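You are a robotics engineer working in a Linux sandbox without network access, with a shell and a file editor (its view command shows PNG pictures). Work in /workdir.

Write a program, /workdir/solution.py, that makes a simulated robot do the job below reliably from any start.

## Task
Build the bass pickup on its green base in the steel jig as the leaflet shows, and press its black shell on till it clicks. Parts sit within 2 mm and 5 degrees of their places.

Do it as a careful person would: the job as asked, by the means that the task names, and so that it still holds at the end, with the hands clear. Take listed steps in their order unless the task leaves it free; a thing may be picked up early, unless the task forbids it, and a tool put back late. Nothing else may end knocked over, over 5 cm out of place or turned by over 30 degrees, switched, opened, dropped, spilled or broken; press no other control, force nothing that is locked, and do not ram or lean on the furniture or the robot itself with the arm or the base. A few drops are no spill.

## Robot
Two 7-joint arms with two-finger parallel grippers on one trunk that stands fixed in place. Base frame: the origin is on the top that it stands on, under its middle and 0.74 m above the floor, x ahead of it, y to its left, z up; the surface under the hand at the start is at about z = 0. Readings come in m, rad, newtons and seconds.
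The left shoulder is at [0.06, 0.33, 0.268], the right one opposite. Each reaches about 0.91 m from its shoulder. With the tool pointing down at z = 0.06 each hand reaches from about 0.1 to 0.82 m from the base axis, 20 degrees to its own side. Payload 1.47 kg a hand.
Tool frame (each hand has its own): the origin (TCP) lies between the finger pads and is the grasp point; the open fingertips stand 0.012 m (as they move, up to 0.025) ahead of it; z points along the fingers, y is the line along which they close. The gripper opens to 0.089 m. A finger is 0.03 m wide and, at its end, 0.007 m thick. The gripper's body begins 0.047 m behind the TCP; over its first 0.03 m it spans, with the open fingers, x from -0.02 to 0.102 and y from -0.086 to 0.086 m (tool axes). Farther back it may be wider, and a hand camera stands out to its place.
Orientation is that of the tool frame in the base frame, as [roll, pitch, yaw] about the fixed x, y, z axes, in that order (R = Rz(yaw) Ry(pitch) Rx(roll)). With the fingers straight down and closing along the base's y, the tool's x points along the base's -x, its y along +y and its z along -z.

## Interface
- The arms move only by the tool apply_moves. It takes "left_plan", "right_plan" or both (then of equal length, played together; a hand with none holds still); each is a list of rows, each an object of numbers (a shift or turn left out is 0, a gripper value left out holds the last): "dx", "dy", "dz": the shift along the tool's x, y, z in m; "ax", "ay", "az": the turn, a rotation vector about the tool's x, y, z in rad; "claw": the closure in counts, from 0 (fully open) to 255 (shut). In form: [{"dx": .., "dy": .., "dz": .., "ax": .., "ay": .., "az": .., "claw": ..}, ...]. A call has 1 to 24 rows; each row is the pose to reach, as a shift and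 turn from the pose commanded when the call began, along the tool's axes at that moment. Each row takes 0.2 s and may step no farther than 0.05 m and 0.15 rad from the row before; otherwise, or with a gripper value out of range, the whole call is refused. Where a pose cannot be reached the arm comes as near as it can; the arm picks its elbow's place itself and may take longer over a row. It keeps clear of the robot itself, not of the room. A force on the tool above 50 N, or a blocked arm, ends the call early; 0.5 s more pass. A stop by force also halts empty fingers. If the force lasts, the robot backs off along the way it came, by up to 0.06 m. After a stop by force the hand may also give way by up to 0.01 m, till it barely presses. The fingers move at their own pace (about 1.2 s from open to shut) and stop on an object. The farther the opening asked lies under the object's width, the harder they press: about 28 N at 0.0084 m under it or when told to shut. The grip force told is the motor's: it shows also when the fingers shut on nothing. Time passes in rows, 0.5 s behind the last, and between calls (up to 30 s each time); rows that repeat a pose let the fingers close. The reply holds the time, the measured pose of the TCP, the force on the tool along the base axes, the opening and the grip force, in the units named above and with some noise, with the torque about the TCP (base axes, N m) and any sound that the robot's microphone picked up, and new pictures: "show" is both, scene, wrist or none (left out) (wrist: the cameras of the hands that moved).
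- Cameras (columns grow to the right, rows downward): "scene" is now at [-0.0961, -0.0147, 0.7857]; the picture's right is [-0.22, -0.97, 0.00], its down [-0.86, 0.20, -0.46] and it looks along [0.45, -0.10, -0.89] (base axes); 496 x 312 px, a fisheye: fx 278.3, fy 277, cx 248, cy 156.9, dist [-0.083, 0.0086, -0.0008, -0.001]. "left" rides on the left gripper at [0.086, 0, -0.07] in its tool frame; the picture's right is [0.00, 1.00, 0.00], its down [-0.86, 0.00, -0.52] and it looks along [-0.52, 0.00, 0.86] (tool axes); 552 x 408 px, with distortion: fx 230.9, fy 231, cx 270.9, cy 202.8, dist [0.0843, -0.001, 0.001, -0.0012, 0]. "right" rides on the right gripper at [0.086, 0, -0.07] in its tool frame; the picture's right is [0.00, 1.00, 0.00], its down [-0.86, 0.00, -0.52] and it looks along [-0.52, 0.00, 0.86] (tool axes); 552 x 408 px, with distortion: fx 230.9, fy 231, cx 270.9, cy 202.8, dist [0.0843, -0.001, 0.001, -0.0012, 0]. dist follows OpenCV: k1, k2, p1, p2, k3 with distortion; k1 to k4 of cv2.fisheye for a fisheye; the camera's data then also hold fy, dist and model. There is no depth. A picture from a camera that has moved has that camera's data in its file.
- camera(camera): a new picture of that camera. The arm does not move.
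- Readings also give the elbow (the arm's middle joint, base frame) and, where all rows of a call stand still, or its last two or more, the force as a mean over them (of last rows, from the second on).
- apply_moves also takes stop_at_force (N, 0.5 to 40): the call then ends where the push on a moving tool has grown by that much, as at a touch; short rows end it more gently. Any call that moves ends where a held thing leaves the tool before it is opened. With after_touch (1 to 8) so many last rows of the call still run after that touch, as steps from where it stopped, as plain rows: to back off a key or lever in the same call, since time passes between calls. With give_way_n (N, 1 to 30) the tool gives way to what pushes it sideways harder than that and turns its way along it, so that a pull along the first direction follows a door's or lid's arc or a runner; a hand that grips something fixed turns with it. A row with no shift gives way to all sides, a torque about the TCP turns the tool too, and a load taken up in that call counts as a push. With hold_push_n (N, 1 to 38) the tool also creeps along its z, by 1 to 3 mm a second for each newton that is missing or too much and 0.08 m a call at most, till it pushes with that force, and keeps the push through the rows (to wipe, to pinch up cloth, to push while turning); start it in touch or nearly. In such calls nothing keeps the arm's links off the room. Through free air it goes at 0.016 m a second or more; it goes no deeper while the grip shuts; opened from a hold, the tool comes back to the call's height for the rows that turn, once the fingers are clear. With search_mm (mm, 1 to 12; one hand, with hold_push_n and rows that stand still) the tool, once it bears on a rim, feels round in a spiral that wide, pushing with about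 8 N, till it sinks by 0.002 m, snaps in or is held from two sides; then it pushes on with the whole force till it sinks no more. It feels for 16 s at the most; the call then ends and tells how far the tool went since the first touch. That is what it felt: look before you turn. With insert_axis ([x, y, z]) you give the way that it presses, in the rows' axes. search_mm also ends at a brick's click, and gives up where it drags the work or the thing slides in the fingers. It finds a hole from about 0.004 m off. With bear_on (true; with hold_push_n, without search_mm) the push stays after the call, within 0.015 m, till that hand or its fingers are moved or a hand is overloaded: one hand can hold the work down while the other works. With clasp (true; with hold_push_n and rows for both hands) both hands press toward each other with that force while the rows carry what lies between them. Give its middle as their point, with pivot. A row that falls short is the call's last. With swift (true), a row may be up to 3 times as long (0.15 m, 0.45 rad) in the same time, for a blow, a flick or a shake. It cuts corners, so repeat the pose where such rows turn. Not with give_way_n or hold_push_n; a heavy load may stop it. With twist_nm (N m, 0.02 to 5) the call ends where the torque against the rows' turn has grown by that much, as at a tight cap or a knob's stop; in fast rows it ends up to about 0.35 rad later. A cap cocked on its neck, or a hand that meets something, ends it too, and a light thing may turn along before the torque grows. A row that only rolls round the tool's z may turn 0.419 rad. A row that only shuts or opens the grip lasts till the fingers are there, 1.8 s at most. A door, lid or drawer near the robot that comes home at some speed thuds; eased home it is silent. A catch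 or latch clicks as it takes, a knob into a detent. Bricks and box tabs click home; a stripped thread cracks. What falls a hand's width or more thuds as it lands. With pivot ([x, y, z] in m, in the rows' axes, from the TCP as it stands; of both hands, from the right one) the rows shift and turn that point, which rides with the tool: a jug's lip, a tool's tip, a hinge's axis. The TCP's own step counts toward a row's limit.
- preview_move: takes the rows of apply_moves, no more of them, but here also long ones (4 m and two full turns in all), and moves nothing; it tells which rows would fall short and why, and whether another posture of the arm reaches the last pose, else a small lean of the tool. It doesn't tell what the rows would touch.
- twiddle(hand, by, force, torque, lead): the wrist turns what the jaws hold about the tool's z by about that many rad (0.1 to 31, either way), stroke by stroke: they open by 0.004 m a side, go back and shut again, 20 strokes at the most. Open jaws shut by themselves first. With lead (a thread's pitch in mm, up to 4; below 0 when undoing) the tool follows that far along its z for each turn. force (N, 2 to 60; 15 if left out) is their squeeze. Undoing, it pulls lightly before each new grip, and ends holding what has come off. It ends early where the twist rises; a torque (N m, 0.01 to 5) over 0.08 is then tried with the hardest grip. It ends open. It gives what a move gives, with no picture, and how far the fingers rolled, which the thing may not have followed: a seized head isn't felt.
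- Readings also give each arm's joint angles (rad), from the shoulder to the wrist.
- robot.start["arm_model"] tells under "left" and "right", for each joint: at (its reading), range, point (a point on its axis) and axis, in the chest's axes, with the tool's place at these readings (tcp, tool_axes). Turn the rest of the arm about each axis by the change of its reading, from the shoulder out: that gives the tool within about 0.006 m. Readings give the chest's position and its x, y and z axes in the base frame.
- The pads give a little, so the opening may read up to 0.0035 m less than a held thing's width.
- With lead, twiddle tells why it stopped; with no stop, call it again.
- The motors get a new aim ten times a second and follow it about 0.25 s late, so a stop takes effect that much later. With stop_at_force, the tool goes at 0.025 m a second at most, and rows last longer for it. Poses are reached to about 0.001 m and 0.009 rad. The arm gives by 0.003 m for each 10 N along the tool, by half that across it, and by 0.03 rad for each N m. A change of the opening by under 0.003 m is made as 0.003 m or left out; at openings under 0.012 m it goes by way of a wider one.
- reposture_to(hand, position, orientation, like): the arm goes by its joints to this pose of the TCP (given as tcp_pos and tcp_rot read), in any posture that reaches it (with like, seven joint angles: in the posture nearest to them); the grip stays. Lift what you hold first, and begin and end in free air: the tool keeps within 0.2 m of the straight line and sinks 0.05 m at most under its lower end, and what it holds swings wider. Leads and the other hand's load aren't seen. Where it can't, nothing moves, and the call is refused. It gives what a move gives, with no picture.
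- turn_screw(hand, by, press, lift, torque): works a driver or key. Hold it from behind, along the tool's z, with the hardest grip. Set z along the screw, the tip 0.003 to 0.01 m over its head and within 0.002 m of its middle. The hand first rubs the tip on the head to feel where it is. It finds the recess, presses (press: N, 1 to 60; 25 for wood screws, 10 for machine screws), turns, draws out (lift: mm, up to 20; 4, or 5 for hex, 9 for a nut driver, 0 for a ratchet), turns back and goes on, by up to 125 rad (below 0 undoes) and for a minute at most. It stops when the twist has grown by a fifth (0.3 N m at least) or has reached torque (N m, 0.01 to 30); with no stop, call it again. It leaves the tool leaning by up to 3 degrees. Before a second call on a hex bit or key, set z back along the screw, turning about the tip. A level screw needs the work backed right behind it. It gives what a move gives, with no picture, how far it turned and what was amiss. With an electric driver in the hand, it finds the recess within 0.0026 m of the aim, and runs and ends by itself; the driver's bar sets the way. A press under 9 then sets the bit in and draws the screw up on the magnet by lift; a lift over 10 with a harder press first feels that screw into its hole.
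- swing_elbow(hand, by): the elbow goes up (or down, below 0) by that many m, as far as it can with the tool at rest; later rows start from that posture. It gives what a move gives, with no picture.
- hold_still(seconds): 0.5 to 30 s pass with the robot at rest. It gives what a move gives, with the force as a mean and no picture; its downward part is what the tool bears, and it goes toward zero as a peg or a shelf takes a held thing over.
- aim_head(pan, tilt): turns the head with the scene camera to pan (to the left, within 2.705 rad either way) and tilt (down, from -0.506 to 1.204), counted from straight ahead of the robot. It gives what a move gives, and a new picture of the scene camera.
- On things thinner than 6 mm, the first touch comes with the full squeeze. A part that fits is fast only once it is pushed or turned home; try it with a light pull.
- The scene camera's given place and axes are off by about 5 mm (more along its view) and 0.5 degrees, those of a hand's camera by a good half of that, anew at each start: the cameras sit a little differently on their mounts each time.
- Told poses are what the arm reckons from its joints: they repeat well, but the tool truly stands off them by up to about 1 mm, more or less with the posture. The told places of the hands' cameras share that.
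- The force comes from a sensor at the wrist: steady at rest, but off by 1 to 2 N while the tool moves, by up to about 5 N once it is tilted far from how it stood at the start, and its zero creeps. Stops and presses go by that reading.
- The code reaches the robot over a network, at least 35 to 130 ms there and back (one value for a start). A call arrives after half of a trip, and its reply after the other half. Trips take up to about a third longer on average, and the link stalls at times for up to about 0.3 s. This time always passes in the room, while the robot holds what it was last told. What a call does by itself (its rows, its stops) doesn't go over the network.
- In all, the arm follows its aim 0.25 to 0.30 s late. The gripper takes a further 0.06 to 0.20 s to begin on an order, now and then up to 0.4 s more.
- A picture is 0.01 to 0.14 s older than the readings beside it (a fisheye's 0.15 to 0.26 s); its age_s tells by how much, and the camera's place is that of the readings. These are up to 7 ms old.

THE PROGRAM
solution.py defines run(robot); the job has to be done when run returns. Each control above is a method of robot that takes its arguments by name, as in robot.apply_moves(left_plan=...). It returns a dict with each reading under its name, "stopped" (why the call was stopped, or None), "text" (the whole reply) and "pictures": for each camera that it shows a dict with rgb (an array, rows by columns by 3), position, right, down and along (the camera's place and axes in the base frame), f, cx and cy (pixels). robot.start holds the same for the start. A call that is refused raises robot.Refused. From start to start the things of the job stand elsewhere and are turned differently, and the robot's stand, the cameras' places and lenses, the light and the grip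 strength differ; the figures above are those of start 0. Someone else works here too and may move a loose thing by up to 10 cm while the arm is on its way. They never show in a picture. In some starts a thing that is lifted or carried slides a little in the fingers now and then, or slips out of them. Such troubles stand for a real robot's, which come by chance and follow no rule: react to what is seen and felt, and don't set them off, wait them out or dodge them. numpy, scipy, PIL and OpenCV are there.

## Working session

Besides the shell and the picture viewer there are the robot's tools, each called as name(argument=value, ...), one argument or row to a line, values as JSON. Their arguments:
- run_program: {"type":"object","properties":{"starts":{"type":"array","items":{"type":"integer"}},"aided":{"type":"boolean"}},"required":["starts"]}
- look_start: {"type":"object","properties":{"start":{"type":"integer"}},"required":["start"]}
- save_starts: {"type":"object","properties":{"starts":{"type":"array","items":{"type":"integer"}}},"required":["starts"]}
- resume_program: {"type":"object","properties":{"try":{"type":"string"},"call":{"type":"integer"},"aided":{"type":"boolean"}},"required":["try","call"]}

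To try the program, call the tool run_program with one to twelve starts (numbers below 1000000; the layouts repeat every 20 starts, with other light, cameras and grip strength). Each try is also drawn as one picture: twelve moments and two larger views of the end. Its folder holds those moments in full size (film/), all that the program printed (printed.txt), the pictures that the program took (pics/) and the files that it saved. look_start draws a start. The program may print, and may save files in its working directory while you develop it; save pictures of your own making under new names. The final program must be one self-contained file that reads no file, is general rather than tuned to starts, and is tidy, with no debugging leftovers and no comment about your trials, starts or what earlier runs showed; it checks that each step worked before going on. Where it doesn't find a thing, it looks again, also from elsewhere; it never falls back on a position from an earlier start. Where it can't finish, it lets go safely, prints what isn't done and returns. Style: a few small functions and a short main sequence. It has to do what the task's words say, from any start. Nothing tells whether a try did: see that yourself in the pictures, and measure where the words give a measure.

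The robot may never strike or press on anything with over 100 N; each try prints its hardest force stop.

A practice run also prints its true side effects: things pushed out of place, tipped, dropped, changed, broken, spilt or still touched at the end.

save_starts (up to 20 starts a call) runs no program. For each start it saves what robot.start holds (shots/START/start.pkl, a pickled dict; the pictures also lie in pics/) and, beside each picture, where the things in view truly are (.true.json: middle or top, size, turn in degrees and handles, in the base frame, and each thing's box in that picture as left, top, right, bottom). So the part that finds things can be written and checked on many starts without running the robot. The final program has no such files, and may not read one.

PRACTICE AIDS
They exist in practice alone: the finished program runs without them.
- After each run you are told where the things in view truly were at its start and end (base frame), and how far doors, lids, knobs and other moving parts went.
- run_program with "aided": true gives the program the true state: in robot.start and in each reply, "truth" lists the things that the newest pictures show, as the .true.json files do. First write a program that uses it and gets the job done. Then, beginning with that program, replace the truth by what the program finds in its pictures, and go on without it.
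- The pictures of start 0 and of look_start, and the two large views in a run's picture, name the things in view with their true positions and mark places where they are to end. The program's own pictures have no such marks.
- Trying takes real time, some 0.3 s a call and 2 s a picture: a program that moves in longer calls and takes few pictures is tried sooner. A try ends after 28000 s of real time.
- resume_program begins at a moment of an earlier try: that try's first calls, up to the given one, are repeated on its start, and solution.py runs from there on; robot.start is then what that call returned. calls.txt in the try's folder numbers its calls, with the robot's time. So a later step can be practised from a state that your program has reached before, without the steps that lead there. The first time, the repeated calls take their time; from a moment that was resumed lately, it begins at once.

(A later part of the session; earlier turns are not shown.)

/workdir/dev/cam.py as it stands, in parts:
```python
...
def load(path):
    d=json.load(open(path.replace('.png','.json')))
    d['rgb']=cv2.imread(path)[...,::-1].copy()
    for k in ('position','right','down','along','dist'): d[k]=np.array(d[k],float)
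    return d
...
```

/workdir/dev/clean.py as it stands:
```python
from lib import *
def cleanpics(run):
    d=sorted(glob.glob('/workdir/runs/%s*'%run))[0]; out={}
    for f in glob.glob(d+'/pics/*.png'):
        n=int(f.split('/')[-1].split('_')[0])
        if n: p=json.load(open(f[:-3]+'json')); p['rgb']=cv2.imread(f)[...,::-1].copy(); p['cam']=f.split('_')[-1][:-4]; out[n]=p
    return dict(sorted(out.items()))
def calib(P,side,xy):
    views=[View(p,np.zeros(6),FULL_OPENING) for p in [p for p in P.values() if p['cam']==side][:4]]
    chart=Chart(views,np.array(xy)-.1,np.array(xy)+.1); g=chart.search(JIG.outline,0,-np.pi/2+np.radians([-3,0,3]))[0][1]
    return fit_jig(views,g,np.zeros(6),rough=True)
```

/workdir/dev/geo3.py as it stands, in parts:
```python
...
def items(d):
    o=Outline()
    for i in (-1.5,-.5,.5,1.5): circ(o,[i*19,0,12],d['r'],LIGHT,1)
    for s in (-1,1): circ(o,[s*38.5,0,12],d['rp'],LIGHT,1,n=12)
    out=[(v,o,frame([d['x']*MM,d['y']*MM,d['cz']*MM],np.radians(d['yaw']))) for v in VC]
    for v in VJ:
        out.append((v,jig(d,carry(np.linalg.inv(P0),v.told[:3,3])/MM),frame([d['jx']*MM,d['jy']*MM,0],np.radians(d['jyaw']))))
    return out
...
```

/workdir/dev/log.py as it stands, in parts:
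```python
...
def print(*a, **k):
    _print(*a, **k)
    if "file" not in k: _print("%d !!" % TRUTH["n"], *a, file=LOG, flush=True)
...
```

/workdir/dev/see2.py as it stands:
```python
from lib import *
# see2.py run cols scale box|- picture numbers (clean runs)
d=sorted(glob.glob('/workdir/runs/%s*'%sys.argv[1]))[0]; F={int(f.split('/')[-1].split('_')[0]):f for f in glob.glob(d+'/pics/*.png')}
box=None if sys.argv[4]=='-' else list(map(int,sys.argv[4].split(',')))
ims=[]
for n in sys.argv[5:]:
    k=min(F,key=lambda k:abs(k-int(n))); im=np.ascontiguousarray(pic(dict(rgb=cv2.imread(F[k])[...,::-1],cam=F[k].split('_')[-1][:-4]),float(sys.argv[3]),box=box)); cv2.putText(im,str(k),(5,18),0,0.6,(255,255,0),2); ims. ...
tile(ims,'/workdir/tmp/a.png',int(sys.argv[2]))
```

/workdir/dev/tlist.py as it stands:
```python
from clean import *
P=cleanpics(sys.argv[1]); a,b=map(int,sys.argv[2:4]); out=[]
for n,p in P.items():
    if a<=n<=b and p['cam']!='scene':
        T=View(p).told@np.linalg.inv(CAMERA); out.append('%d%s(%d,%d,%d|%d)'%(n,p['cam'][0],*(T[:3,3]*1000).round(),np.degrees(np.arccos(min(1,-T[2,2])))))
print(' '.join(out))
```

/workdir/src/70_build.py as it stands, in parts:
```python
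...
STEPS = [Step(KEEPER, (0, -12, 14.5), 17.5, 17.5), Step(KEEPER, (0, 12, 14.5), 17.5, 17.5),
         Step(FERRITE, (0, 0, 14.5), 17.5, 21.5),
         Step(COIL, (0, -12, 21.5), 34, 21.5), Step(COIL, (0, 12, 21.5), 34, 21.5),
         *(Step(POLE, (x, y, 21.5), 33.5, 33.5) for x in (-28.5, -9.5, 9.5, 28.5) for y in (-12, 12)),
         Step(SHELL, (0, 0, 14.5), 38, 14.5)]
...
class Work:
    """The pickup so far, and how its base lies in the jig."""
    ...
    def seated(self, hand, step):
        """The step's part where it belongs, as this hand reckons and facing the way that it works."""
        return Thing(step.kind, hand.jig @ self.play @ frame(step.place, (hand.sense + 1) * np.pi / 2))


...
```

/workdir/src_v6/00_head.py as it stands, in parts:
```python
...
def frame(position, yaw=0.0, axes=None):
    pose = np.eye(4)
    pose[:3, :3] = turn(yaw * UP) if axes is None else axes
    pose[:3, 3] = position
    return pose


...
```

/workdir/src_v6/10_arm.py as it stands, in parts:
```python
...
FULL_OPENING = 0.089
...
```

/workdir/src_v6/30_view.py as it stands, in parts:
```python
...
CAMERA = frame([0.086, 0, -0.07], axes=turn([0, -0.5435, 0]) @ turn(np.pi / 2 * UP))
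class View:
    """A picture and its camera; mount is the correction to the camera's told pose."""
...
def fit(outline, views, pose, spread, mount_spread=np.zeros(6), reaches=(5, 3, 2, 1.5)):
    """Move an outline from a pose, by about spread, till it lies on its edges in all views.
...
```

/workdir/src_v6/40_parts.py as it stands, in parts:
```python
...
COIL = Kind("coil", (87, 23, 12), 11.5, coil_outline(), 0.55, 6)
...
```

run_program(
  starts=[158,160,161,162,163,164,165,166,167,168,169,170],
)

```text
start 158: the program ran to its end; ended at 925 s after 552 calls; force stops 0; side effects: none; picture: runs/053_start158/film.png
truly, at the start (base frame, m): ferrite bar middle [0.296, 0.235, 0.018], turned -121.0 degrees; keeper bar middle [0.343, 0.206, 0.018], turned -121.0 degrees; keeper bar middle [0.39, 0.178, 0.018], turned -121.0 degrees; pickup coil middle [0.367, -0.34, 0.006], turned 138.0 degrees; pickup coil middle [0.341, -0.202, 0.006], turned -106.0 degrees; pole piece middle [0.286, -0.206, 0.008], turned 90.0 degrees; pole piece middle [0.496, -0.209, 0.008], turned -1.0 degrees; pole piece middle [0.272, -0.15, 0.008], turned -141.0 degrees; pole piece middle [0.416, -0.057, 0.008], turned 140.0 degrees; pole piece middle [0.49, -0.182, 0.008], turned -88.0 degrees; pole piece middle [0.412, -0.086, 0.008], turned -20.0 degrees; pickup shell middle [0.421, 0.018, 0.011], turned 28.0 degrees; pole stand middle [0.416, -0.21, 0.006], turned -90.0 degrees; leaflet middle [0.618, 0.025, 0.133], turned -92.0 degrees; pickup base middle [0.291, -0.01, 0.023], turned -90.0 degrees; ribbed board middle [0.343, 0.206, 0.007], turned -121.0 degrees
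truly, at the end (base frame, m): ferrite bar middle [0.292, -0.009, 0.018], turned -89.0 degrees; pickup coil middle [0.28, -0.009, 0.028], turned 90.0 degrees; pickup coil middle [0.303, -0.009, 0.028], turned -90.0 degrees; pole piece middle [0.28, 0.0, 0.03], turned -147.0 degrees; pole piece middle [0.279, 0.019, 0.03], turned -44.0 degrees; pole piece middle [0.303, 0.0, 0.03], turned 140.0 degrees; pole piece middle [0.28, -0.019, 0.03], turned 163.0 degrees; pickup shell middle [0.291, -0.01, 0.026], turned -90.0 degrees; dome knob middle [0.366, 0.558, 0.053], turned -90.0 degrees; chrome plate middle [0.366, 0.61, 0.035], turned -90.0 degrees; rusty plate middle [0.366, 0.8, 0.019], turned 0.0 degrees; pole stand middle [0.416, -0.21, 0.006], turned -90.0 degrees; scrap tray middle [0.366, 0.41, 0.014], turned -90.0 degrees; plate rest middle [0.366, 0.8, 0.009], turned -90.0 degrees
the pole piece is no longer at [ 0.287 -0.206  0.   ]

start 160: the program ran to its end; ended at 854 s after 536 calls; force stops 0; side effects: none; picture: runs/053_start160/film.png
truly, at the start (base frame, m): ferrite bar middle [0.239, 0.249, 0.018], turned -79.0 degrees; keeper bar middle [0.293, 0.259, 0.018], turned -79.0 degrees; keeper bar middle [0.347, 0.269, 0.018], turned -79.0 degrees; pickup coil middle [0.263, -0.085, 0.006], turned 97.0 degrees; pickup coil middle [0.223, -0.245, 0.006], turned 47.0 degrees; pole piece middle [0.361, -0.078, 0.008], turned -6.0 degrees; pole piece middle [0.358, -0.017, 0.008], turned 5.0 degrees; pole piece middle [0.305, 0.14, 0.008], turned 64.0 degrees; pole piece middle [0.387, -0.016, 0.008], turned 164.0 degrees; pole piece middle [0.343, -0.327, 0.008], turned 2.0 degrees; pickup shell middle [0.374, 0.057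, 0.011], turned 108.0 degrees; pole stand middle [0.366, -0.16, 0.006], turned -90.0 degrees; leaflet middle [0.571, -0.02, 0.133], turned -93.0 degrees; ribbed board middle [0.293, 0.259, 0.007], turned -79.0 degrees; pickup base middle [0.241, 0.04, 0.023], turned -90.0 degrees; scrap tray middle [0.316, 0.46, 0.014], turned -90.0 degrees
truly, at the end (base frame, m): ferrite bar middle [0.242, 0.041, 0.018], turned 90.0 degrees; keeper bar middle [0.23, 0.041, 0.018], turned 90.0 degrees; pickup coil middle [0.23, 0.041, 0.028], turned 90.0 degrees; pole piece middle [0.23, 0.069, 0.03], turned -74.0 degrees; pole piece middle [0.23, 0.05, 0.03], turned 95.0 degrees; pole piece middle [0.23, 0.013, 0.03], turned 14.0 degrees; pole piece middle [0.254, 0.013, 0.03], turned -173.0 degrees; pickup shell middle [0.241, 0.041, 0.026], turned -90.0 degrees; scrap tray middle [0.316, 0.46, 0.014], turned -90.0 degrees; rusty plate middle [0.316, 0.85, 0.019], turned 0.0 degrees; pole stand middle [0.366, -0.16, 0.006], turned -90.0 degrees; leaflet middle [0.589, 0.66, 0.133], turned -90.0 degrees

start 161: the program ran to its end; ended at 975 s after 565 calls; force stops 0; side effects: none; picture: runs/053_start161/film.png
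truly, at the start (base frame, m): ferrite bar middle [0.303, 0.235, 0.018], turned -81.0 degrees; keeper bar middle [0.358, 0.244, 0.018], turned -81.0 degrees; keeper bar middle [0.412, 0.253, 0.018], turned -81.0 degrees; pickup coil middle [0.229, -0.044, 0.006], turned 31.0 degrees; pickup coil middle [0.396, 0.043, 0.006], turned -161.0 degrees; pole piece middle [0.485, 0.234, 0.008], turned -81.0 degrees; pole piece middle [0.346, -0.244, 0.008], turned 178.0 degrees; pole piece middle [0.498, -0.161, 0.008], turned 75.0 degrees; pole piece middle [0.377, 0.163, 0.008], turned 97.0 degrees; pole piece middle [0.481, 0.044, 0.008], turned 130.0 degrees; pole piece middle [0.342, -0.019, 0.008], turned 160.0 degrees; pole piece middle [0.398, 0.108, 0.008], turned 168.0 degrees; pickup shell middle [0.106, 0.156, 0.011], turned 102.0 degrees; leaflet middle [0.624, 0.127, 0.133], turned -90.0 degrees; scrap tray middle [0.366, 0.51, 0.014], turned -90.0 degrees; pole stand middle [0.416, -0.11, 0.006], turned -90.0 degrees
truly, at the end (base frame, m): pickup coil middle [0.303, 0.089, 0.028], turned 90.0 degrees; pickup coil middle [0.279, 0.09, 0.028], turned 90.0 degrees; pole piece middle [0.303, 0.06, 0.03], turned 17.0 degrees; pole piece middle [0.279, 0.061, 0.03], turned -4.0 degrees; pole piece middle [0.303, 0.118, 0.03], turned -74.0 degrees; pole piece middle [0.303, 0.098, 0.03], turned 75.0 degrees; pole piece middle [0.303, 0.079, 0.03], turned -104.0 degrees; pole piece middle [0.279, 0.08, 0.03], turned 155.0 degrees; pickup shell middle [0.291, 0.09, 0.026], turned -90.0 degrees; scrap tray middle [0.366, 0.51, 0.014], turned -90.0 degrees; pole stand middle [0.416, -0.11, 0.006], turned -90.0 degrees; rusty plate middle [0.366, 0.9, 0.019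], turned 0.0 degrees
the keeper bar is not in the fingers
the coil is no longer under the hand

start 162: the program ran to its end; ended at 984 s after 597 calls; force stops 0; side effects: none; picture: runs/053_start162/film.png
truly, at the start (base frame, m): ferrite bar middle [0.301, 0.276, 0.018], turned -111.0 degrees; keeper bar middle [0.353, 0.256, 0.018], turned -111.0 degrees; keeper bar middle [0.404, 0.237, 0.018], turned -111.0 degrees; pickup coil middle [0.402, -0.282, 0.006], turned 146.0 degrees; pickup coil middle [0.305, -0.161, 0.006], turned 83.0 degrees; pole piece middle [0.372, -0.005, 0.008], turned -86.0 degrees; pole piece middle [0.371, 0.089, 0.008], turned 116.0 degrees; pole piece middle [0.541, -0.275, 0.008], turned -100.0 degrees; pole piece middle [0.435, 0.034, 0.008], turned 102.0 degrees; pole piece middle [0.442, 0.084, 0.008], turned -28.0 degrees; pole piece middle [0.32, -0.083, 0.008], turned 132.0 degrees; pickup shell middle [0.164, 0.071, 0.011], turned 38.0 degrees; leaflet middle [0.605, 0.015, 0.133], turned -92.0 degrees; pickup base middle [0.291, 0.04, 0.023], turned -90.0 degrees; ribbed board middle [0.353, 0.256, 0.007], turned -111.0 degrees; pole stand middle [0.416, -0.16, 0.006], turned -90.0 degrees
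truly, at the end (base frame, m): pickup coil middle [0.304, 0.04, 0.028], turned 90.0 degrees; pickup coil middle [0.28, 0.04, 0.028], turned 90.0 degrees; pole piece middle [0.28, 0.031, 0.03], turned 37.0 degrees; pole piece middle [0.304, 0.05, 0.03], turned 162.0 degrees; pole piece middle [0.304, 0.069, 0.03], turned -45.0 degrees; pole piece middle [0.304, 0.012, 0.03], turned -164.0 degrees; pole piece middle [0.28, 0.012, 0.03], turned -136.0 degrees; pole piece middle [0.304, 0.031, 0.03], turned -134.0 degrees; pickup shell middle [0.291, 0.04, 0.026], turned 90.0 degrees; scrap tray middle [0.366, 0.46, 0.014], turned -90.0 degrees; pole stand middle [0.416, -0.16, 0.006], turned -90.0 degrees; rusty plate middle [0.366, 0.85, 0.019], turned 0.0 degrees; plate rest middle [0.366, 0.85, 0.009], turned -90.0 degrees
the pole piece is not in the fingers

start 163: the program ran to its end; ended at 968 s after 594 calls; force stops 0; side effects: none; picture: runs/053_start163/film.png
truly, at the start (base frame, m): ferrite bar middle [0.195, 0.208, 0.018], turned -112.0 degrees; keeper bar middle [0.247, 0.187, 0.018], turned -112.0 degrees; keeper bar middle [0.298, 0.167, 0.018], turned -112.0 degrees; pickup coil middle [0.096, -0.152, 0.006], turned -82.0 degrees; pickup coil middle [0.342, 0.04, 0.006], turned -132.0 degrees; pole piece middle [0.34, -0.107, 0.008], turned 85.0 degrees; pole piece middle [0.334, -0.056, 0.008], turned -114.0 degrees; pole piece middle [0.527, -0.186, 0.008], turned -15.0 degrees; pole piece middle [0.434, -0.223, 0.008], turned -159.0 degrees; pole piece middle [0.435, -0.356, 0.008], turned 177.0 degrees; pole piece middle [0.531, -0.258, 0.008], turned -1.0 degrees; pickup shell middle [0.259, -0.294, 0.011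], turned -108.0 degrees; leaflet middle [0.563, 0.056, 0.133], turned -95.0 degrees; pole stand middle [0.366, -0.21, 0.006], turned -90.0 degrees; pickup base middle [0.241, -0.01, 0.023], turned -90.0 degrees; ribbed board middle [0.247, 0.187, 0.007], turned -112.0 degrees
truly, at the end (base frame, m): keeper bar middle [0.23, -0.009, 0.018], turned -90.0 degrees; keeper bar middle [0.254, -0.009, 0.018], turned -90.0 degrees; pickup coil middle [0.229, -0.009, 0.028], turned -90.0 degrees; pole piece middle [0.254, -0.019, 0.03], turned 167.0 degrees; pole piece middle [0.23, -0.038, 0.03], turned -21.0 degrees; pickup shell middle [0.241, -0.009, 0.026], turned -90.0 degrees; scrap tray middle [0.316, 0.41, 0.014], turned -90.0 degrees; pole stand middle [0.366, -0.21, 0.006], turned -90.0 degrees; leaflet middle [0.59, 0.61, 0.133], turned -90.0 degrees
the coil is not in the fingers

start 164: the program ran to its end; ended at 1025 s after 578 calls; force stops 0; side effects: none; picture: runs/053_start164/film.png
truly, at the start (base frame, m): ferrite bar middle [0.274, 0.149, 0.018], turned -108.0 degrees; keeper bar middle [0.327, 0.132, 0.018], turned -108.0 degrees; keeper bar middle [0.379, 0.115, 0.018], turned -108.0 degrees; pickup coil middle [0.234, -0.168, 0.006], turned -4.0 degrees; pickup coil middle [0.132, 0.004, 0.006], turned -76.0 degrees; pole piece middle [0.466, -0.355, 0.008], turned 15.0 degrees; pole piece middle [0.459, -0.452, 0.008], turned -163.0 degrees; pole piece middle [0.336, -0.159, 0.008], turned 41.0 degrees; pole piece middle [0.419, 0.027, 0.008], turned 178.0 degrees; pole piece middle [0.317, -0.214, 0.008], turned -159.0 degrees; pickup shell middle [0.385, -0.061, 0.011], turned -91.0 degrees; leaflet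 middle [0.623, -0.069, 0.133], turned -89.0 degrees; pole stand middle [0.416, -0.26, 0.006], turned -90.0 degrees; pickup base middle [0.291, -0.06, 0.023], turned -90.0 degrees; ribbed board middle [0.327, 0.132, 0.007], turned -108.0 degrees
truly, at the end (base frame, m): keeper bar middle [0.279, -0.059, 0.018], turned -90.0 degrees; keeper bar middle [0.303, -0.059, 0.018], turned -90.0 degrees; pickup coil middle [0.303, -0.059, 0.028], turned -90.0 degrees; pickup coil middle [0.279, -0.06, 0.028], turned -90.0 degrees; pole piece middle [0.279, -0.031, 0.03], turned 14.0 degrees; pole piece middle [0.303, -0.088, 0.03], turned -133.0 degrees; pole piece middle [0.28, -0.05, 0.03], turned 76.0 degrees; pole piece middle [0.303, -0.031, 0.03], turned 107.0 degrees; pickup shell middle [0.291, -0.06, 0.026], turned -89.0 degrees; chrome plate middle [0.366, 0.56, 0.035], turned -90.0 degrees; rusty plate middle [0.366, 0.75, 0.019], turned 0.0 degrees; pole stand middle [0.416, -0.26, 0.006], turned -90.0 degrees; plate rest middle [0.366, 0.75, 0.009], turned -90.0 degrees; scrap tray middle [0.366, 0.36, 0.014], turned -90.0 degrees; leaflet middle [0.623, -0.069, 0.133], turned -89.0 degrees
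the pole piece is no longer under the hand

start 165: the program ran to its end; ended at 1205 s after 724 calls; force stops 0; side effects: none; picture: runs/053_start165/film.png
truly, at the start (base frame, m): ferrite bar middle [0.176, 0.283, 0.018], turned -119.0 degrees; keeper bar middle [0.224, 0.256, 0.018], turned -119.0 degrees; keeper bar middle [0.272, 0.229, 0.018], turned -119.0 degrees; pickup coil middle [0.102, -0.046, 0.006], turned 59.0 degrees; pickup coil middle [0.249, -0.177, 0.006], turned 15.0 degrees; pole piece middle [0.253, -0.1, 0.008], turned -173.0 degrees; pole piece middle [0.338, -0.019, 0.008], turned -127.0 degrees; pole piece middle [0.346, -0.266, 0.008], turned 49.0 degrees; pole piece middle [0.244, -0.067, 0.008], turned 84.0 degrees; pickup shell middle [0.385, 0.076, 0.011], turned 136.0 degrees; scrap tray middle [0.316, 0.46, 0.014], turned -90.0 degrees; leaflet middle [0.59, 0.66, 0.133], turned -90.0 degrees; leaflet middle [0.567, 0.012, 0.133], turned -89.0 degrees; chrome plate middle [0.316, 0.66, 0.035], turned -90.0 degrees; pole stand middle [0.366, -0.16, 0.006], turned -90.0 degrees; pickup base middle [0.241, 0.04, 0.023], turned -90.0 degrees
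truly, at the end (base frame, m): keeper bar middle [0.254, 0.041, 0.018], turned -90.0 degrees; keeper bar middle [0.229, 0.041, 0.018], turned -90.0 degrees; pickup coil middle [0.23, 0.041, 0.028], turned 90.0 degrees; pickup coil middle [0.253, 0.041, 0.028], turned 90.0 degrees; pole piece middle [0.253, 0.05, 0.03], turned -108.0 degrees; pole piece middle [0.23, 0.012, 0.03], turned -44.0 degrees; pole piece middle [0.23, 0.05, 0.03], turned -71.0 degrees; pole piece middle [0.254, 0.069, 0.03], turned -47.0 degrees; pole piece middle [0.23, 0.031, 0.03], turned 167.0 degrees; pole piece middle [0.253, 0.031, 0.03], turned 135.0 degrees; pickup shell middle [0.241, 0.041, 0.026], turned 90.0 degrees; scrap tray middle [0.316, 0.46, 0.014], turned -90.0 degrees; rusty plate middle [0.316, 0.85, 0.019], turned 0.0 degrees; pole stand middle [0.366, -0.16, 0.006], turned -90.0 degrees; leaflet middle [0.59, 0.66, 0.133], turned -90.0 degrees
the pole piece is no longer under the hand
the pole piece is not in the fingers

start 166: the program ran to its end; ended at 1189 s after 709 calls; force stops 0; side effects: none; picture: runs/053_start166/film.png
truly, at the start (base frame, m): ferrite bar middle [0.309, 0.161, 0.018], turned -78.0 degrees; keeper bar middle [0.363, 0.173, 0.018], turned -78.0 degrees; keeper bar middle [0.417, 0.184, 0.018], turned -78.0 degrees; pickup coil middle [0.279, -0.215, 0.006], turned 77.0 degrees; pickup coil middle [0.189, -0.084, 0.006], turned -122.0 degrees; pole piece middle [0.305, -0.315, 0.008], turned -75.0 degrees; pole piece middle [0.297, -0.135, 0.008], turned 176.0 degrees; pole piece middle [0.357, -0.117, 0.008], turned -50.0 degrees; pole piece middle [0.364, -0.027, 0.008], turned 24.0 degrees; pole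 piece middle [0.467, -0.33, 0.008], turned -110.0 degrees; pickup shell middle [0.421, -0.006, 0.011], turned 103.0 degrees; pickup base middle [0.291, -0.01, 0.023], turned -90.0 degrees; leaflet middle [0.599, -0.053, 0.133], turned -96.0 degrees; ribbed board middle [0.363, 0.173, 0.007], turned -78.0 degrees; pole stand middle [0.416, -0.21, 0.006], turned -90.0 degrees
truly, at the end (base frame, m): ferrite bar middle [0.292, -0.009, 0.018], turned -90.0 degrees; keeper bar middle [0.279, -0.009, 0.018], turned 90.0 degrees; keeper bar middle [0.304, -0.009, 0.018], turned -90.0 degrees; pickup coil middle [0.279, -0.009, 0.028], turned -90.0 degrees; pole piece middle [0.279, 0.0, 0.03], turned 14.0 degrees; pole piece middle [0.303, 0.0, 0.03], turned 107.0 degrees; pickup shell middle [0.291, -0.009, 0.026], turned -90.0 degrees; chrome plate middle [0.366, 0.61, 0.035], turned -90.0 degrees; rusty plate middle [0.366, 0.8, 0.019], turned 0.0 degrees; scrap tray middle [0.366, 0.41, 0.014], turned -90.0 degrees; pole stand middle [0.416, -0.21, 0.006], turned -90.0 degrees
the keeper bar is not in the fingers
the fingers met something beside the keeper bar on its edge
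the fingers missed the ferrite bar

start 167: the program ran to its end; ended at 1215 s after 695 calls; force stops 0; side effects: none; picture: runs/053_start167/film.png
truly, at the start (base frame, m): ferrite bar middle [0.262, 0.15, 0.018], turned -82.0 degrees; keeper bar middle [0.316, 0.158, 0.018], turned -82.0 degrees; keeper bar middle [0.371, 0.165, 0.018], turned -82.0 degrees; pickup coil middle [0.438, -0.078, 0.006], turned -7.0 degrees; pickup coil middle [0.413, 0.046, 0.006], turned 14.0 degrees; pole piece middle [0.482, -0.181, 0.008], turned -103.0 degrees; pole piece middle [0.483, 0.067, 0.008], turned 116.0 degrees; pole piece middle [0.238, -0.094, 0.008], turned 104.0 degrees; pole piece middle [0.367, -0.049, 0.008], turned -31.0 degrees; pole piece middle [0.322, -0.268, 0.008], turned -11.0 degrees; pickup shell middle [0.251, -0.174, 0.011], turned 42.0 degrees; pole stand middle [0.416, -0.21, 0.006], turned -90.0 degrees; ribbed board middle [0.316, 0.158, 0.007], turned -82.0 degrees; pickup base middle [0.291, -0.01, 0.023], turned -90.0 degrees; leaflet middle [0.619, -0.031, 0.133], turned -88.0 degrees; scrap tray middle [0.366, 0.41, 0.014], turned -90.0 degrees
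truly, at the end (base frame, m): keeper bar middle [0.279, -0.01, 0.019], turned -90.0 degrees; keeper bar middle [0.305, -0.01, 0.021], turned 90.0 degrees; pickup coil middle [0.311, -0.36, 0.006], turned 90.0 degrees; pickup coil middle [0.29, -0.012, 0.029], turned -89.0 degrees; pole piece middle [0.128, 0.048, 0.008], turned 5.0 degrees; pole piece middle [0.203, -0.008, 0.008], turned -139.0 degrees; pole piece middle [0.483, 0.067, 0.008], turned 116.0 degrees; pole piece middle [0.238, -0.094, 0.008], turned 104.0 degrees; pole piece middle [0.41, -0.058, 0.008], turned -158.0 degrees; pole piece middle [0.322, -0.268, 0.008], turned -11.0 degrees; pickup shell middle [0.251, -0.174, 0.011], turned 42.0 degrees; chrome plate middle [0.366, 0.61, 0.035], turned -90.0 degrees; rusty plate middle [0.366, 0.8, 0.019], turned 0.0 degrees; pole stand middle [0.416, -0.21, 0.006], turned -90.0 degrees; scrap tray middle [0.366, 0.41, 0.014], turned -90.0 degrees
the coil is not in the fingers
the coil is no longer under the hand
the coil does not go in
the fingers missed the coil
the pole piece does not go in
the fingers missed the lying pole piece
the fingers missed the lying pole piece
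the fingers missed the lying pole piece
the fingers missed the lying pole piece
the pole piece does not go in
the fingers missed the lying pole piece
the fingers missed the lying pole piece
the fingers missed the lying pole piece
the fingers missed the lying pole piece
the fingers missed the lying pole piece
the fingers missed the lying pole piece
the fingers missed the lying pole piece
the fingers missed the lying pole piece
the fingers missed the lying pole piece
the pole piece could not be put in; not done: pole piece, pole piece, pole piece, pole piece, pole piece, pole piece, pole piece, pole piece, shell, pressing the shell home

start 168: the program ran to its end; ended at 849 s after 545 calls; force stops 0; side effects: none; picture: runs/053_start168/film.png
truly, at the start (base frame, m): ferrite bar middle [0.241, 0.278, 0.018], turned -117.0 degrees; keeper bar middle [0.29, 0.254, 0.018], turned -117.0 degrees; keeper bar middle [0.339, 0.229, 0.018], turned -117.0 degrees; pickup coil middle [0.136, -0.002, 0.006], turned -85.0 degrees; pickup coil middle [0.264, -0.21, 0.006], turned -165.0 degrees; pole piece middle [0.356, -0.092, 0.008], turned 33.0 degrees; pole piece middle [0.33, -0.126, 0.008], turned -52.0 degrees; pole piece middle [0.351, -0.243, 0.008], turned -10.0 degrees; pole piece middle [0.481, -0.172, 0.008], turned 105.0 degrees; pole piece middle [0.486, -0.247, 0.008], turned -95.0 degrees; pickup shell middle [0.439, -0.007, 0.011], turned -30.0 degrees; pole stand middle [0.416, -0.16, 0.006], turned -90.0 degrees; leaflet middle [0.621, 0.103, 0.133], turned -87.0 degrees; scrap tray middle [0.366, 0.46, 0.014], turned -90.0 degrees; pickup base middle [0.291, 0.04, 0.023], turned -90.0 degrees; ribbed board middle [0.29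, 0.254, 0.007], turned -117.0 degrees
truly, at the end (base frame, m): keeper bar middle [0.28, 0.04, 0.018], turned -90.0 degrees; keeper bar middle [0.304, 0.039, 0.018], turned 90.0 degrees; pole piece middle [0.28, 0.03, 0.03], turned -178.0 degrees; pole piece middle [0.303, 0.049, 0.03], turned 135.0 degrees; pickup shell middle [0.292, 0.04, 0.026], turned -89.0 degrees; scrap tray middle [0.366, 0.46, 0.014], turned -90.0 degrees; pole stand middle [0.416, -0.16, 0.006], turned -90.0 degrees; rusty plate middle [0.366, 0.85, 0.019], turned 0.0 degrees; plate rest middle [0.366, 0.85, 0.009], turned -90.0 degrees
the coil is no longer under the hand

start 169: the program ran to its end; ended at 932 s after 569 calls; force stops 0; side effects: none; picture: runs/053_start169/film.png
truly, at the start (base frame, m): ferrite bar middle [0.219, 0.189, 0.018], turned -105.0 degrees; keeper bar middle [0.273, 0.175, 0.018], turned -105.0 degrees; keeper bar middle [0.326, 0.161, 0.018], turned -105.0 degrees; pickup coil middle [0.17, -0.053, 0.006], turned -24.0 degrees; pickup coil middle [0.418, -0.379, 0.006], turned -6.0 degrees; pole piece middle [0.403, 0.035, 0.008], turned -56.0 degrees; pole piece middle [0.297, -0.2, 0.008], turned -34.0 degrees; pole piece middle [0.427, -0.094, 0.008], turned 44.0 degrees; pole piece middle [0.415, -0.039, 0.008], turned -41.0 degrees; pole piece middle [0.537, -0.236, 0.008], turned 113.0 degrees; pole piece middle [0.337, -0.146, 0.008], turned 3.0 degrees; pole piece middle [0.385, -0.019, 0.008], turned -136.0 degrees; pole piece middle [0.366, 0.022, 0.008], turned 77.0 degrees; pickup shell middle [0.172, -0.235, 0.011], turned 34.0 degrees; leaflet middle [0.618, 0.014, 0.133], turned -92.0 degrees; ribbed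 board middle [0.273, 0.175, 0.007], turned -105.0 degrees
truly, at the end (base frame, m): pickup coil middle [0.304, -0.059, 0.028], turned 90.0 degrees; pickup coil middle [0.28, -0.059, 0.028], turned 90.0 degrees; pole piece middle [0.28, -0.05, 0.03], turned -18.0 degrees; pole piece middle [0.304, -0.068, 0.03], turned 52.0 degrees; pole piece middle [0.28, -0.069, 0.03], turned 75.0 degrees; pole piece middle [0.304, -0.049, 0.03], turned 2.0 degrees; pole piece middle [0.28, -0.088, 0.03], turned 6.0 degrees; pole piece middle [0.304, -0.03, 0.03], turned 16.0 degrees; pole piece middle [0.28, -0.03, 0.03], turned 135.0 degrees; pickup shell middle [0.292, -0.059, 0.026], turned 90.0 degrees; chrome plate middle [0.366, 0.56, 0.035], turned -90.0 degrees; pole stand middle [0.416, -0.26, 0.006], turned -90.0 degrees; scrap tray middle [0.366, 0.36, 0.014], turned -90.0 degrees

start 170: the program ran to its end; ended at 969 s after 549 calls; force stops 0; side effects: none; picture: runs/053_start170/film.png
truly, at the start (base frame, m): ferrite bar middle [0.294, 0.215, 0.018], turned -73.0 degrees; keeper bar middle [0.346, 0.231, 0.018], turned -73.0 degrees; keeper bar middle [0.399, 0.247, 0.018], turned -73.0 degrees; pickup coil middle [0.409, 0.021, 0.006], turned 157.0 degrees; pickup coil middle [0.163, -0.08, 0.006], turned -91.0 degrees; pole piece middle [0.508, -0.222, 0.008], turned -161.0 degrees; pole piece middle [0.304, -0.07, 0.008], turned -103.0 degrees; pole piece middle [0.205, 0.151, 0.008], turned 88.0 degrees; pole piece middle [0.212, -0.101, 0.008], turned -138.0 degrees; pole piece middle [0.478, -0.211, 0.008], turned -74.0 degrees; pole piece middle [0.373, -0.042, 0.008], turned -18.0 degrees; pole piece middle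 [0.514, -0.177, 0.008], turned 29.0 degrees; pickup shell middle [0.163, 0.03, 0.011], turned 106.0 degrees; leaflet middle [0.601, 0.083, 0.133], turned -99.0 degrees; ribbed board middle [0.346, 0.231, 0.007], turned -73.0 degrees; pickup base middle [0.291, 0.04, 0.023], turned -90.0 degrees
truly, at the end (base frame, m): pickup coil middle [0.303, 0.04, 0.028], turned 90.0 degrees; pickup coil middle [0.279, 0.041, 0.028], turned 90.0 degrees; pole piece middle [0.279, 0.069, 0.03], turned 175.0 degrees; pole piece middle [0.303, 0.031, 0.03], turned -8.0 degrees; pole piece middle [0.303, 0.05, 0.03], turned 45.0 degrees; pole piece middle [0.28, 0.031, 0.03], turned -165.0 degrees; pole piece middle [0.279, 0.012, 0.03], turned 54.0 degrees; pole piece middle [0.303, 0.069, 0.03], turned -137.0 degrees; pickup shell middle [0.291, 0.041, 0.026], turned 89.0 degrees; scrap tray middle [0.366, 0.46, 0.014], turned -90.0 degrees; pole stand middle [0.416, -0.16, 0.006], turned -90.0 degrees; rusty plate middle [0.366, 0.85, 0.019], turned 0.0 degrees; plate rest middle [0.366, 0.85, 0.009], turned -90.0 degrees
the keeper bar is not in the fingers
```

```bash
cd /workdir/dev; python tlist.py 053_start167 150 400; d=$(ls -d ../runs/053_start167*); sed -n 140,360p $d/calls.txt | awk '{printf "%s:%s ",$1,substr($4,1,1)}'
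```

```text
150r(290,-49,80|0) 152r(281,-9,80|0) 154r(291,31,80|0) 163r(256,192,80|0) 168r(262,151,64|0) 171r(261,151,42|0) 176r(291,-8,78|0) 178r(291,-8,49|0) 184r(291,-49,81|0) 187r(281,-8,80|0) 189r(291,31,81|0) 198r(291,-48,81|0) 200r(281,-9,81|0) 202r(291,30,81|0) 210r(454,58,80|0) 216r(412,47,53|0) 219r(413,47,33|0) 226r(291,-49,80|0) 229r(281,-9,81|0) 231r(291,31,81|0) 239r(479,-82,80|0) 244r(438,-77,53|0) 249r(290,-49,81|0) 251r(281,-9,81|0) 253r(291,31,81|0) 256r(438,-39,105|20) 258r(445,8,79|0) 263r(406,15,54|0) 267r(405,15,32|0) 271r(280,-10,82|0) 273r(279,-9,78|0) 275r(279,-11,78|0) 277r(279,-11,78|0) 289r(290,-49,81|0) 291r(281,-8,80|0) 293r(291,30,81|0) 301r(280,28,60|0) 308r(290,-48,81|0) 310r(281,-8,81|0) 312r(291,31,81|0) 320r(326,-48,80|0) 325r(366,-49,57|0) 328r(367,-48,35|0) 333r(278,21,86|0) 335r(278,20,72|0) 347r(291,-49,81|0) 349r(281,-9,80|0) 351r(291,31,80|0) 359r(291,-52,61|0) 366r(290,-49,81|0) 368r(281,-9,80|0) 370r(291,31,80|0) 377r(289,-36,61|0) 385r(291,-49,80|0) 387r(281,-9,81|0) 389r(291,31,80|0) 396r(290,-49,80|0) 398r(281,-9,80|0)
140:c 141:a 142:a 143:c 144:a 145:a 146:r 147:c 148:a 149:c 150:a 151:a 152:a 153:r 154:a 155:c 156:r 157:c 158:r 159:c 160:r 161:a 162:a 163:a 164:a 165:r 166:a 167:c 168:r 169:c 170:r 171:c 172:r 173:a 174:a 175:a 176:r 177:a 178:c 179:a 180:r 181:p 182:a 183:c 184:a 185:a 186:c 187:a 188:a 189:r 190:a 191:r 192:a 193:c 194:r 195:c 196:r 197:c 198:r 199:a 200:a 201:a 202:r 203:a 204:c 205:a 206:r 207:p 208:a 209:c 210:a 211:a 212:r 213:a 214:c 215:r 216:c 217:r 218:c 219:r 220:c 221:r 222:c 223:a 224:r 225:p 226:a 227:c 228:a 229:a 230:c 231:a 232:a 233:r 234:c 235:a 236:c 237:a 238:c 239:a 240:c 241:a 242:a 243:a 244:r 245:a 246:a 247:a 248:a 249:r 250:a 251:c 252:r 253:c 254:r 255:c 256:a 257:r 258:p 259:a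 260:a 261:a 262:c 263:a 264:a 265:a 266:a 267:r 268:a 269:c 270:r 271:c 272:r 273:c 274:r 275:a 276:a 277:a 278:r 279:a 280:c 281:a 282:r 283:p 284:a 285:c 286:a 287:a 288:c 289:a 290:a 291:r 292:c 293:a 294:c 295:a 296:a 297:a 298:r 299:a 300:a 301:a 302:a 303:r 304:a 305:c 306:r 307:c 308:r 309:c 310:a 311:r 312:p 313:a 314:a 315:a 316:c 317:a 318:a 319:a 320:a 321:r 322:a 323:c 324:r 325:c 326:r 327:c 328:a 329:r 330:p 331:a 332:a 333:a 334:c 335:a 336:a 337:a 338:a 339:r 340:a 341:c 342:r 343:c 344:r 345:c 346:r 347:a 348:a 349:a 350:r 351:a 352:c 353:r 354:c 355:r 356:c 357:r 358:a 359:a 360:a 
```

```bash
cd /workdir/dev; python see2.py 053_start167 4 1.5 130,70,420,370 200 219 226 229 231 249 251 253 277 289 291 293 301 308 310 312
```

```text
(no output)
```

View /workdir/tmp/a.png

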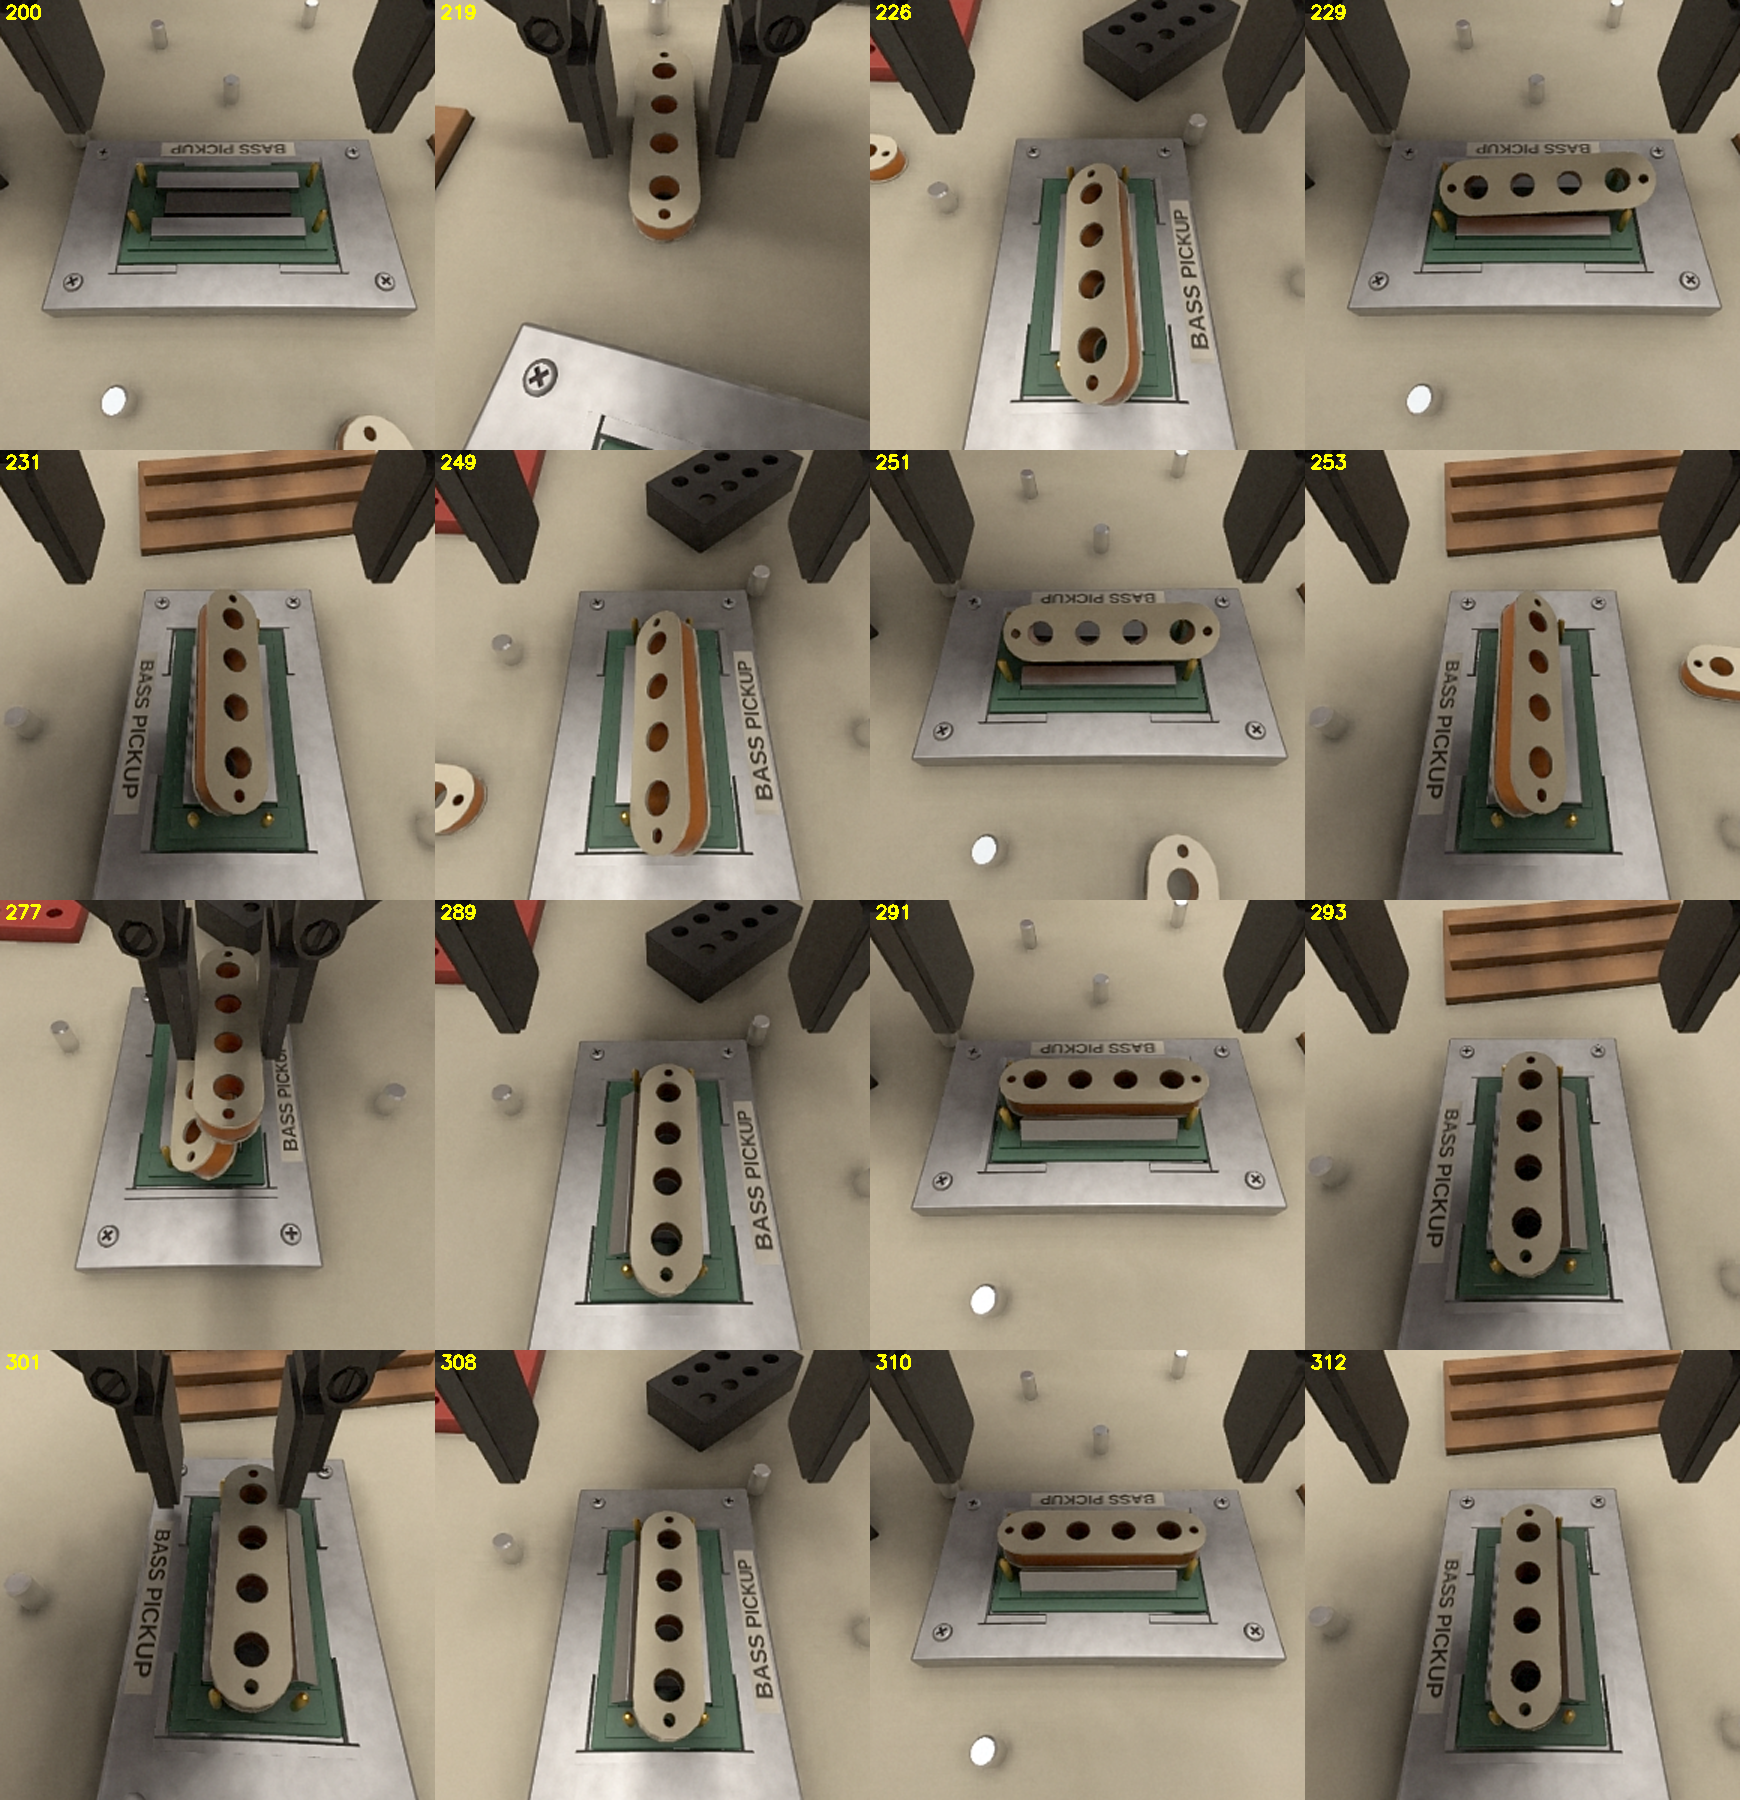

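```bash
cd /workdir/dev; cat > tcoil.py <<'EOF'
from clean import *
import os
class H: pass
def triples(P,jig):
    T={n:View.__new__(View) for n in P}; pos={}
    for n,p in P.items():
        if p['cam']=='right':
            told=frame(p["position"], axes=np.transpose([p[k] for k in ("right","down","along")])); pos[n]=(told@np.linalg.inv(CAMERA))[:3,3]-jig[:3,3]
    ns=list(pos); want=np.array([[0,-.04,.08],[-.01,0,.08],[0,.04,.08]])
    return [ns[i:i+3] for i in range(len(ns)-2) if np.abs(np.array([pos[n] for n in ns[i:i+3]])-want).max()<0.005]
def cal(run,P):
    f='/workdir/tmp/cal_%s.pkl'%run
    if not os.path.exists(f):
        R=[p for p in P.values() if p['cam']=='right']; xy=(View(R[3]).told@np.linalg.inv(CAMERA))[:2,3]
        pickle.dump(calib(P,'right',xy)[1:],open(f,'wb'))
    return pickle.load(open(f,'rb'))
if __name__=='__main__':
  for d in sorted(sum([glob.glob('/workdir/runs/%s*'%r) for r in sys.argv[1:]],[])):
    run=d.split('/')[-1]; P=cleanpics(run); jig,mount=cal(run,P); h=H(); h.jig=jig; h.sense=1; out=[]
    for ns in triples(P,jig)[3:16]:
        views=[View(P[n],mount,FULL_OPENING) for n in ns]
        m=[fit(COIL.outline,views,Work().seated(h,s).pose,[.001,.001,.001,.02,.02,.01],reaches=(4,2,1.5))[1] for s in STEPS[3:5]]
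        out.append('%02d/%02d'%tuple(np.array(m)*100))
        if min(m)>0.5: break
    print(run[4:],*out,flush=True)
EOF
(python tcoil.py 053 040 > ../tmp/s1.txt 2>&1 &  python tcoil.py 042 047 > ../tmp/s2.txt 2>&1; wait); cat ../tmp/s1.txt ../tmp/s2.txt | cut -c6-
```

```text
112 14/08 13/07 13/06 65/10 67/11 75/13 71/64
113 13/09 17/16 81/15 85/86
114 16/12 95/16 97/92
115 17/21 19/18 16/17 90/23 89/86
116 15/15 16/12 81/16 84/83
117 12/16 13/19 66/19 67/15 65/66
118 14/17 95/20 98/96
119 18/14 16/13 93/15 89/88
120 16/06 90/12 86/88
121 17/12 95/16 95/91
122 17/17 84/18 88/81
123 13/17 13/13 75/11 75/79
158 15/17 89/09 90/84
160 08/09 15/08 68/13 73/75
161 17/15 17/06 87/13 86/12 89/90
162 15/19 97/14 96/95
163 17/16 15/12 15/10 75/11 73/79
164 17/17 17/13 84/16 94/87
165 13/09 11/12 74/10 74/76
166 12/13 15/16 14/18 11/17 12/19 14/21 56/13 58/63
167 22/12 18/18 17/09 15/09 15/18 10/19 11/14 11/14 14/16 12/14 10/16 13/17 11/19
168 17/15 21/14 95/18 97/95
169 12/15 11/09 79/12 77/86
170 19/15 87/15 94/91
135 19/14 93/17 91/93
136 12/12 72/12 73/74
137 18/15 87/14 87/15 85/85
138 14/18 85/14 91/86
139 19/20 20/18 17/17 91/19 95/90
140 18/17 16/15 93/15 96/91
141 21/17 15/18 85/16 91/88
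142 17/17 16/18 12/12 97/11 96/91
143 19/13 16/12 81/17 81/84
144 17/12 15/14 95/14 98/90
145 16/11 15/14 17/13 15/12 11/16 78/15 77/77
146 12/10 16/10 80/13 79/84
147 22/14 21/10 19/19 96/19 95/89
148 14/17 16/16 16/15 19/13 83/13 92/84
149 14/17 68/13 67/64
150 15/12 96/17 95/92
151 14/08 17/06 70/10 72/75
152 16/20 18/12 15/17 93/11 93/15 87/09 85/11 93/13 84/12 89/79
153 15/17 17/07 96/12 97/92
154 18/14 84/13 81/81
155 12/14 16/19 13/15 70/17 73/72
156 12/13 13/15 91/15 87/84
157 20/20 97/22 97/21 97/94
159 13/05 10/04 12/04 12/04 13/05 13/04 12/05 11/05 11/03 11/04 13/04 12/04 13/04
```

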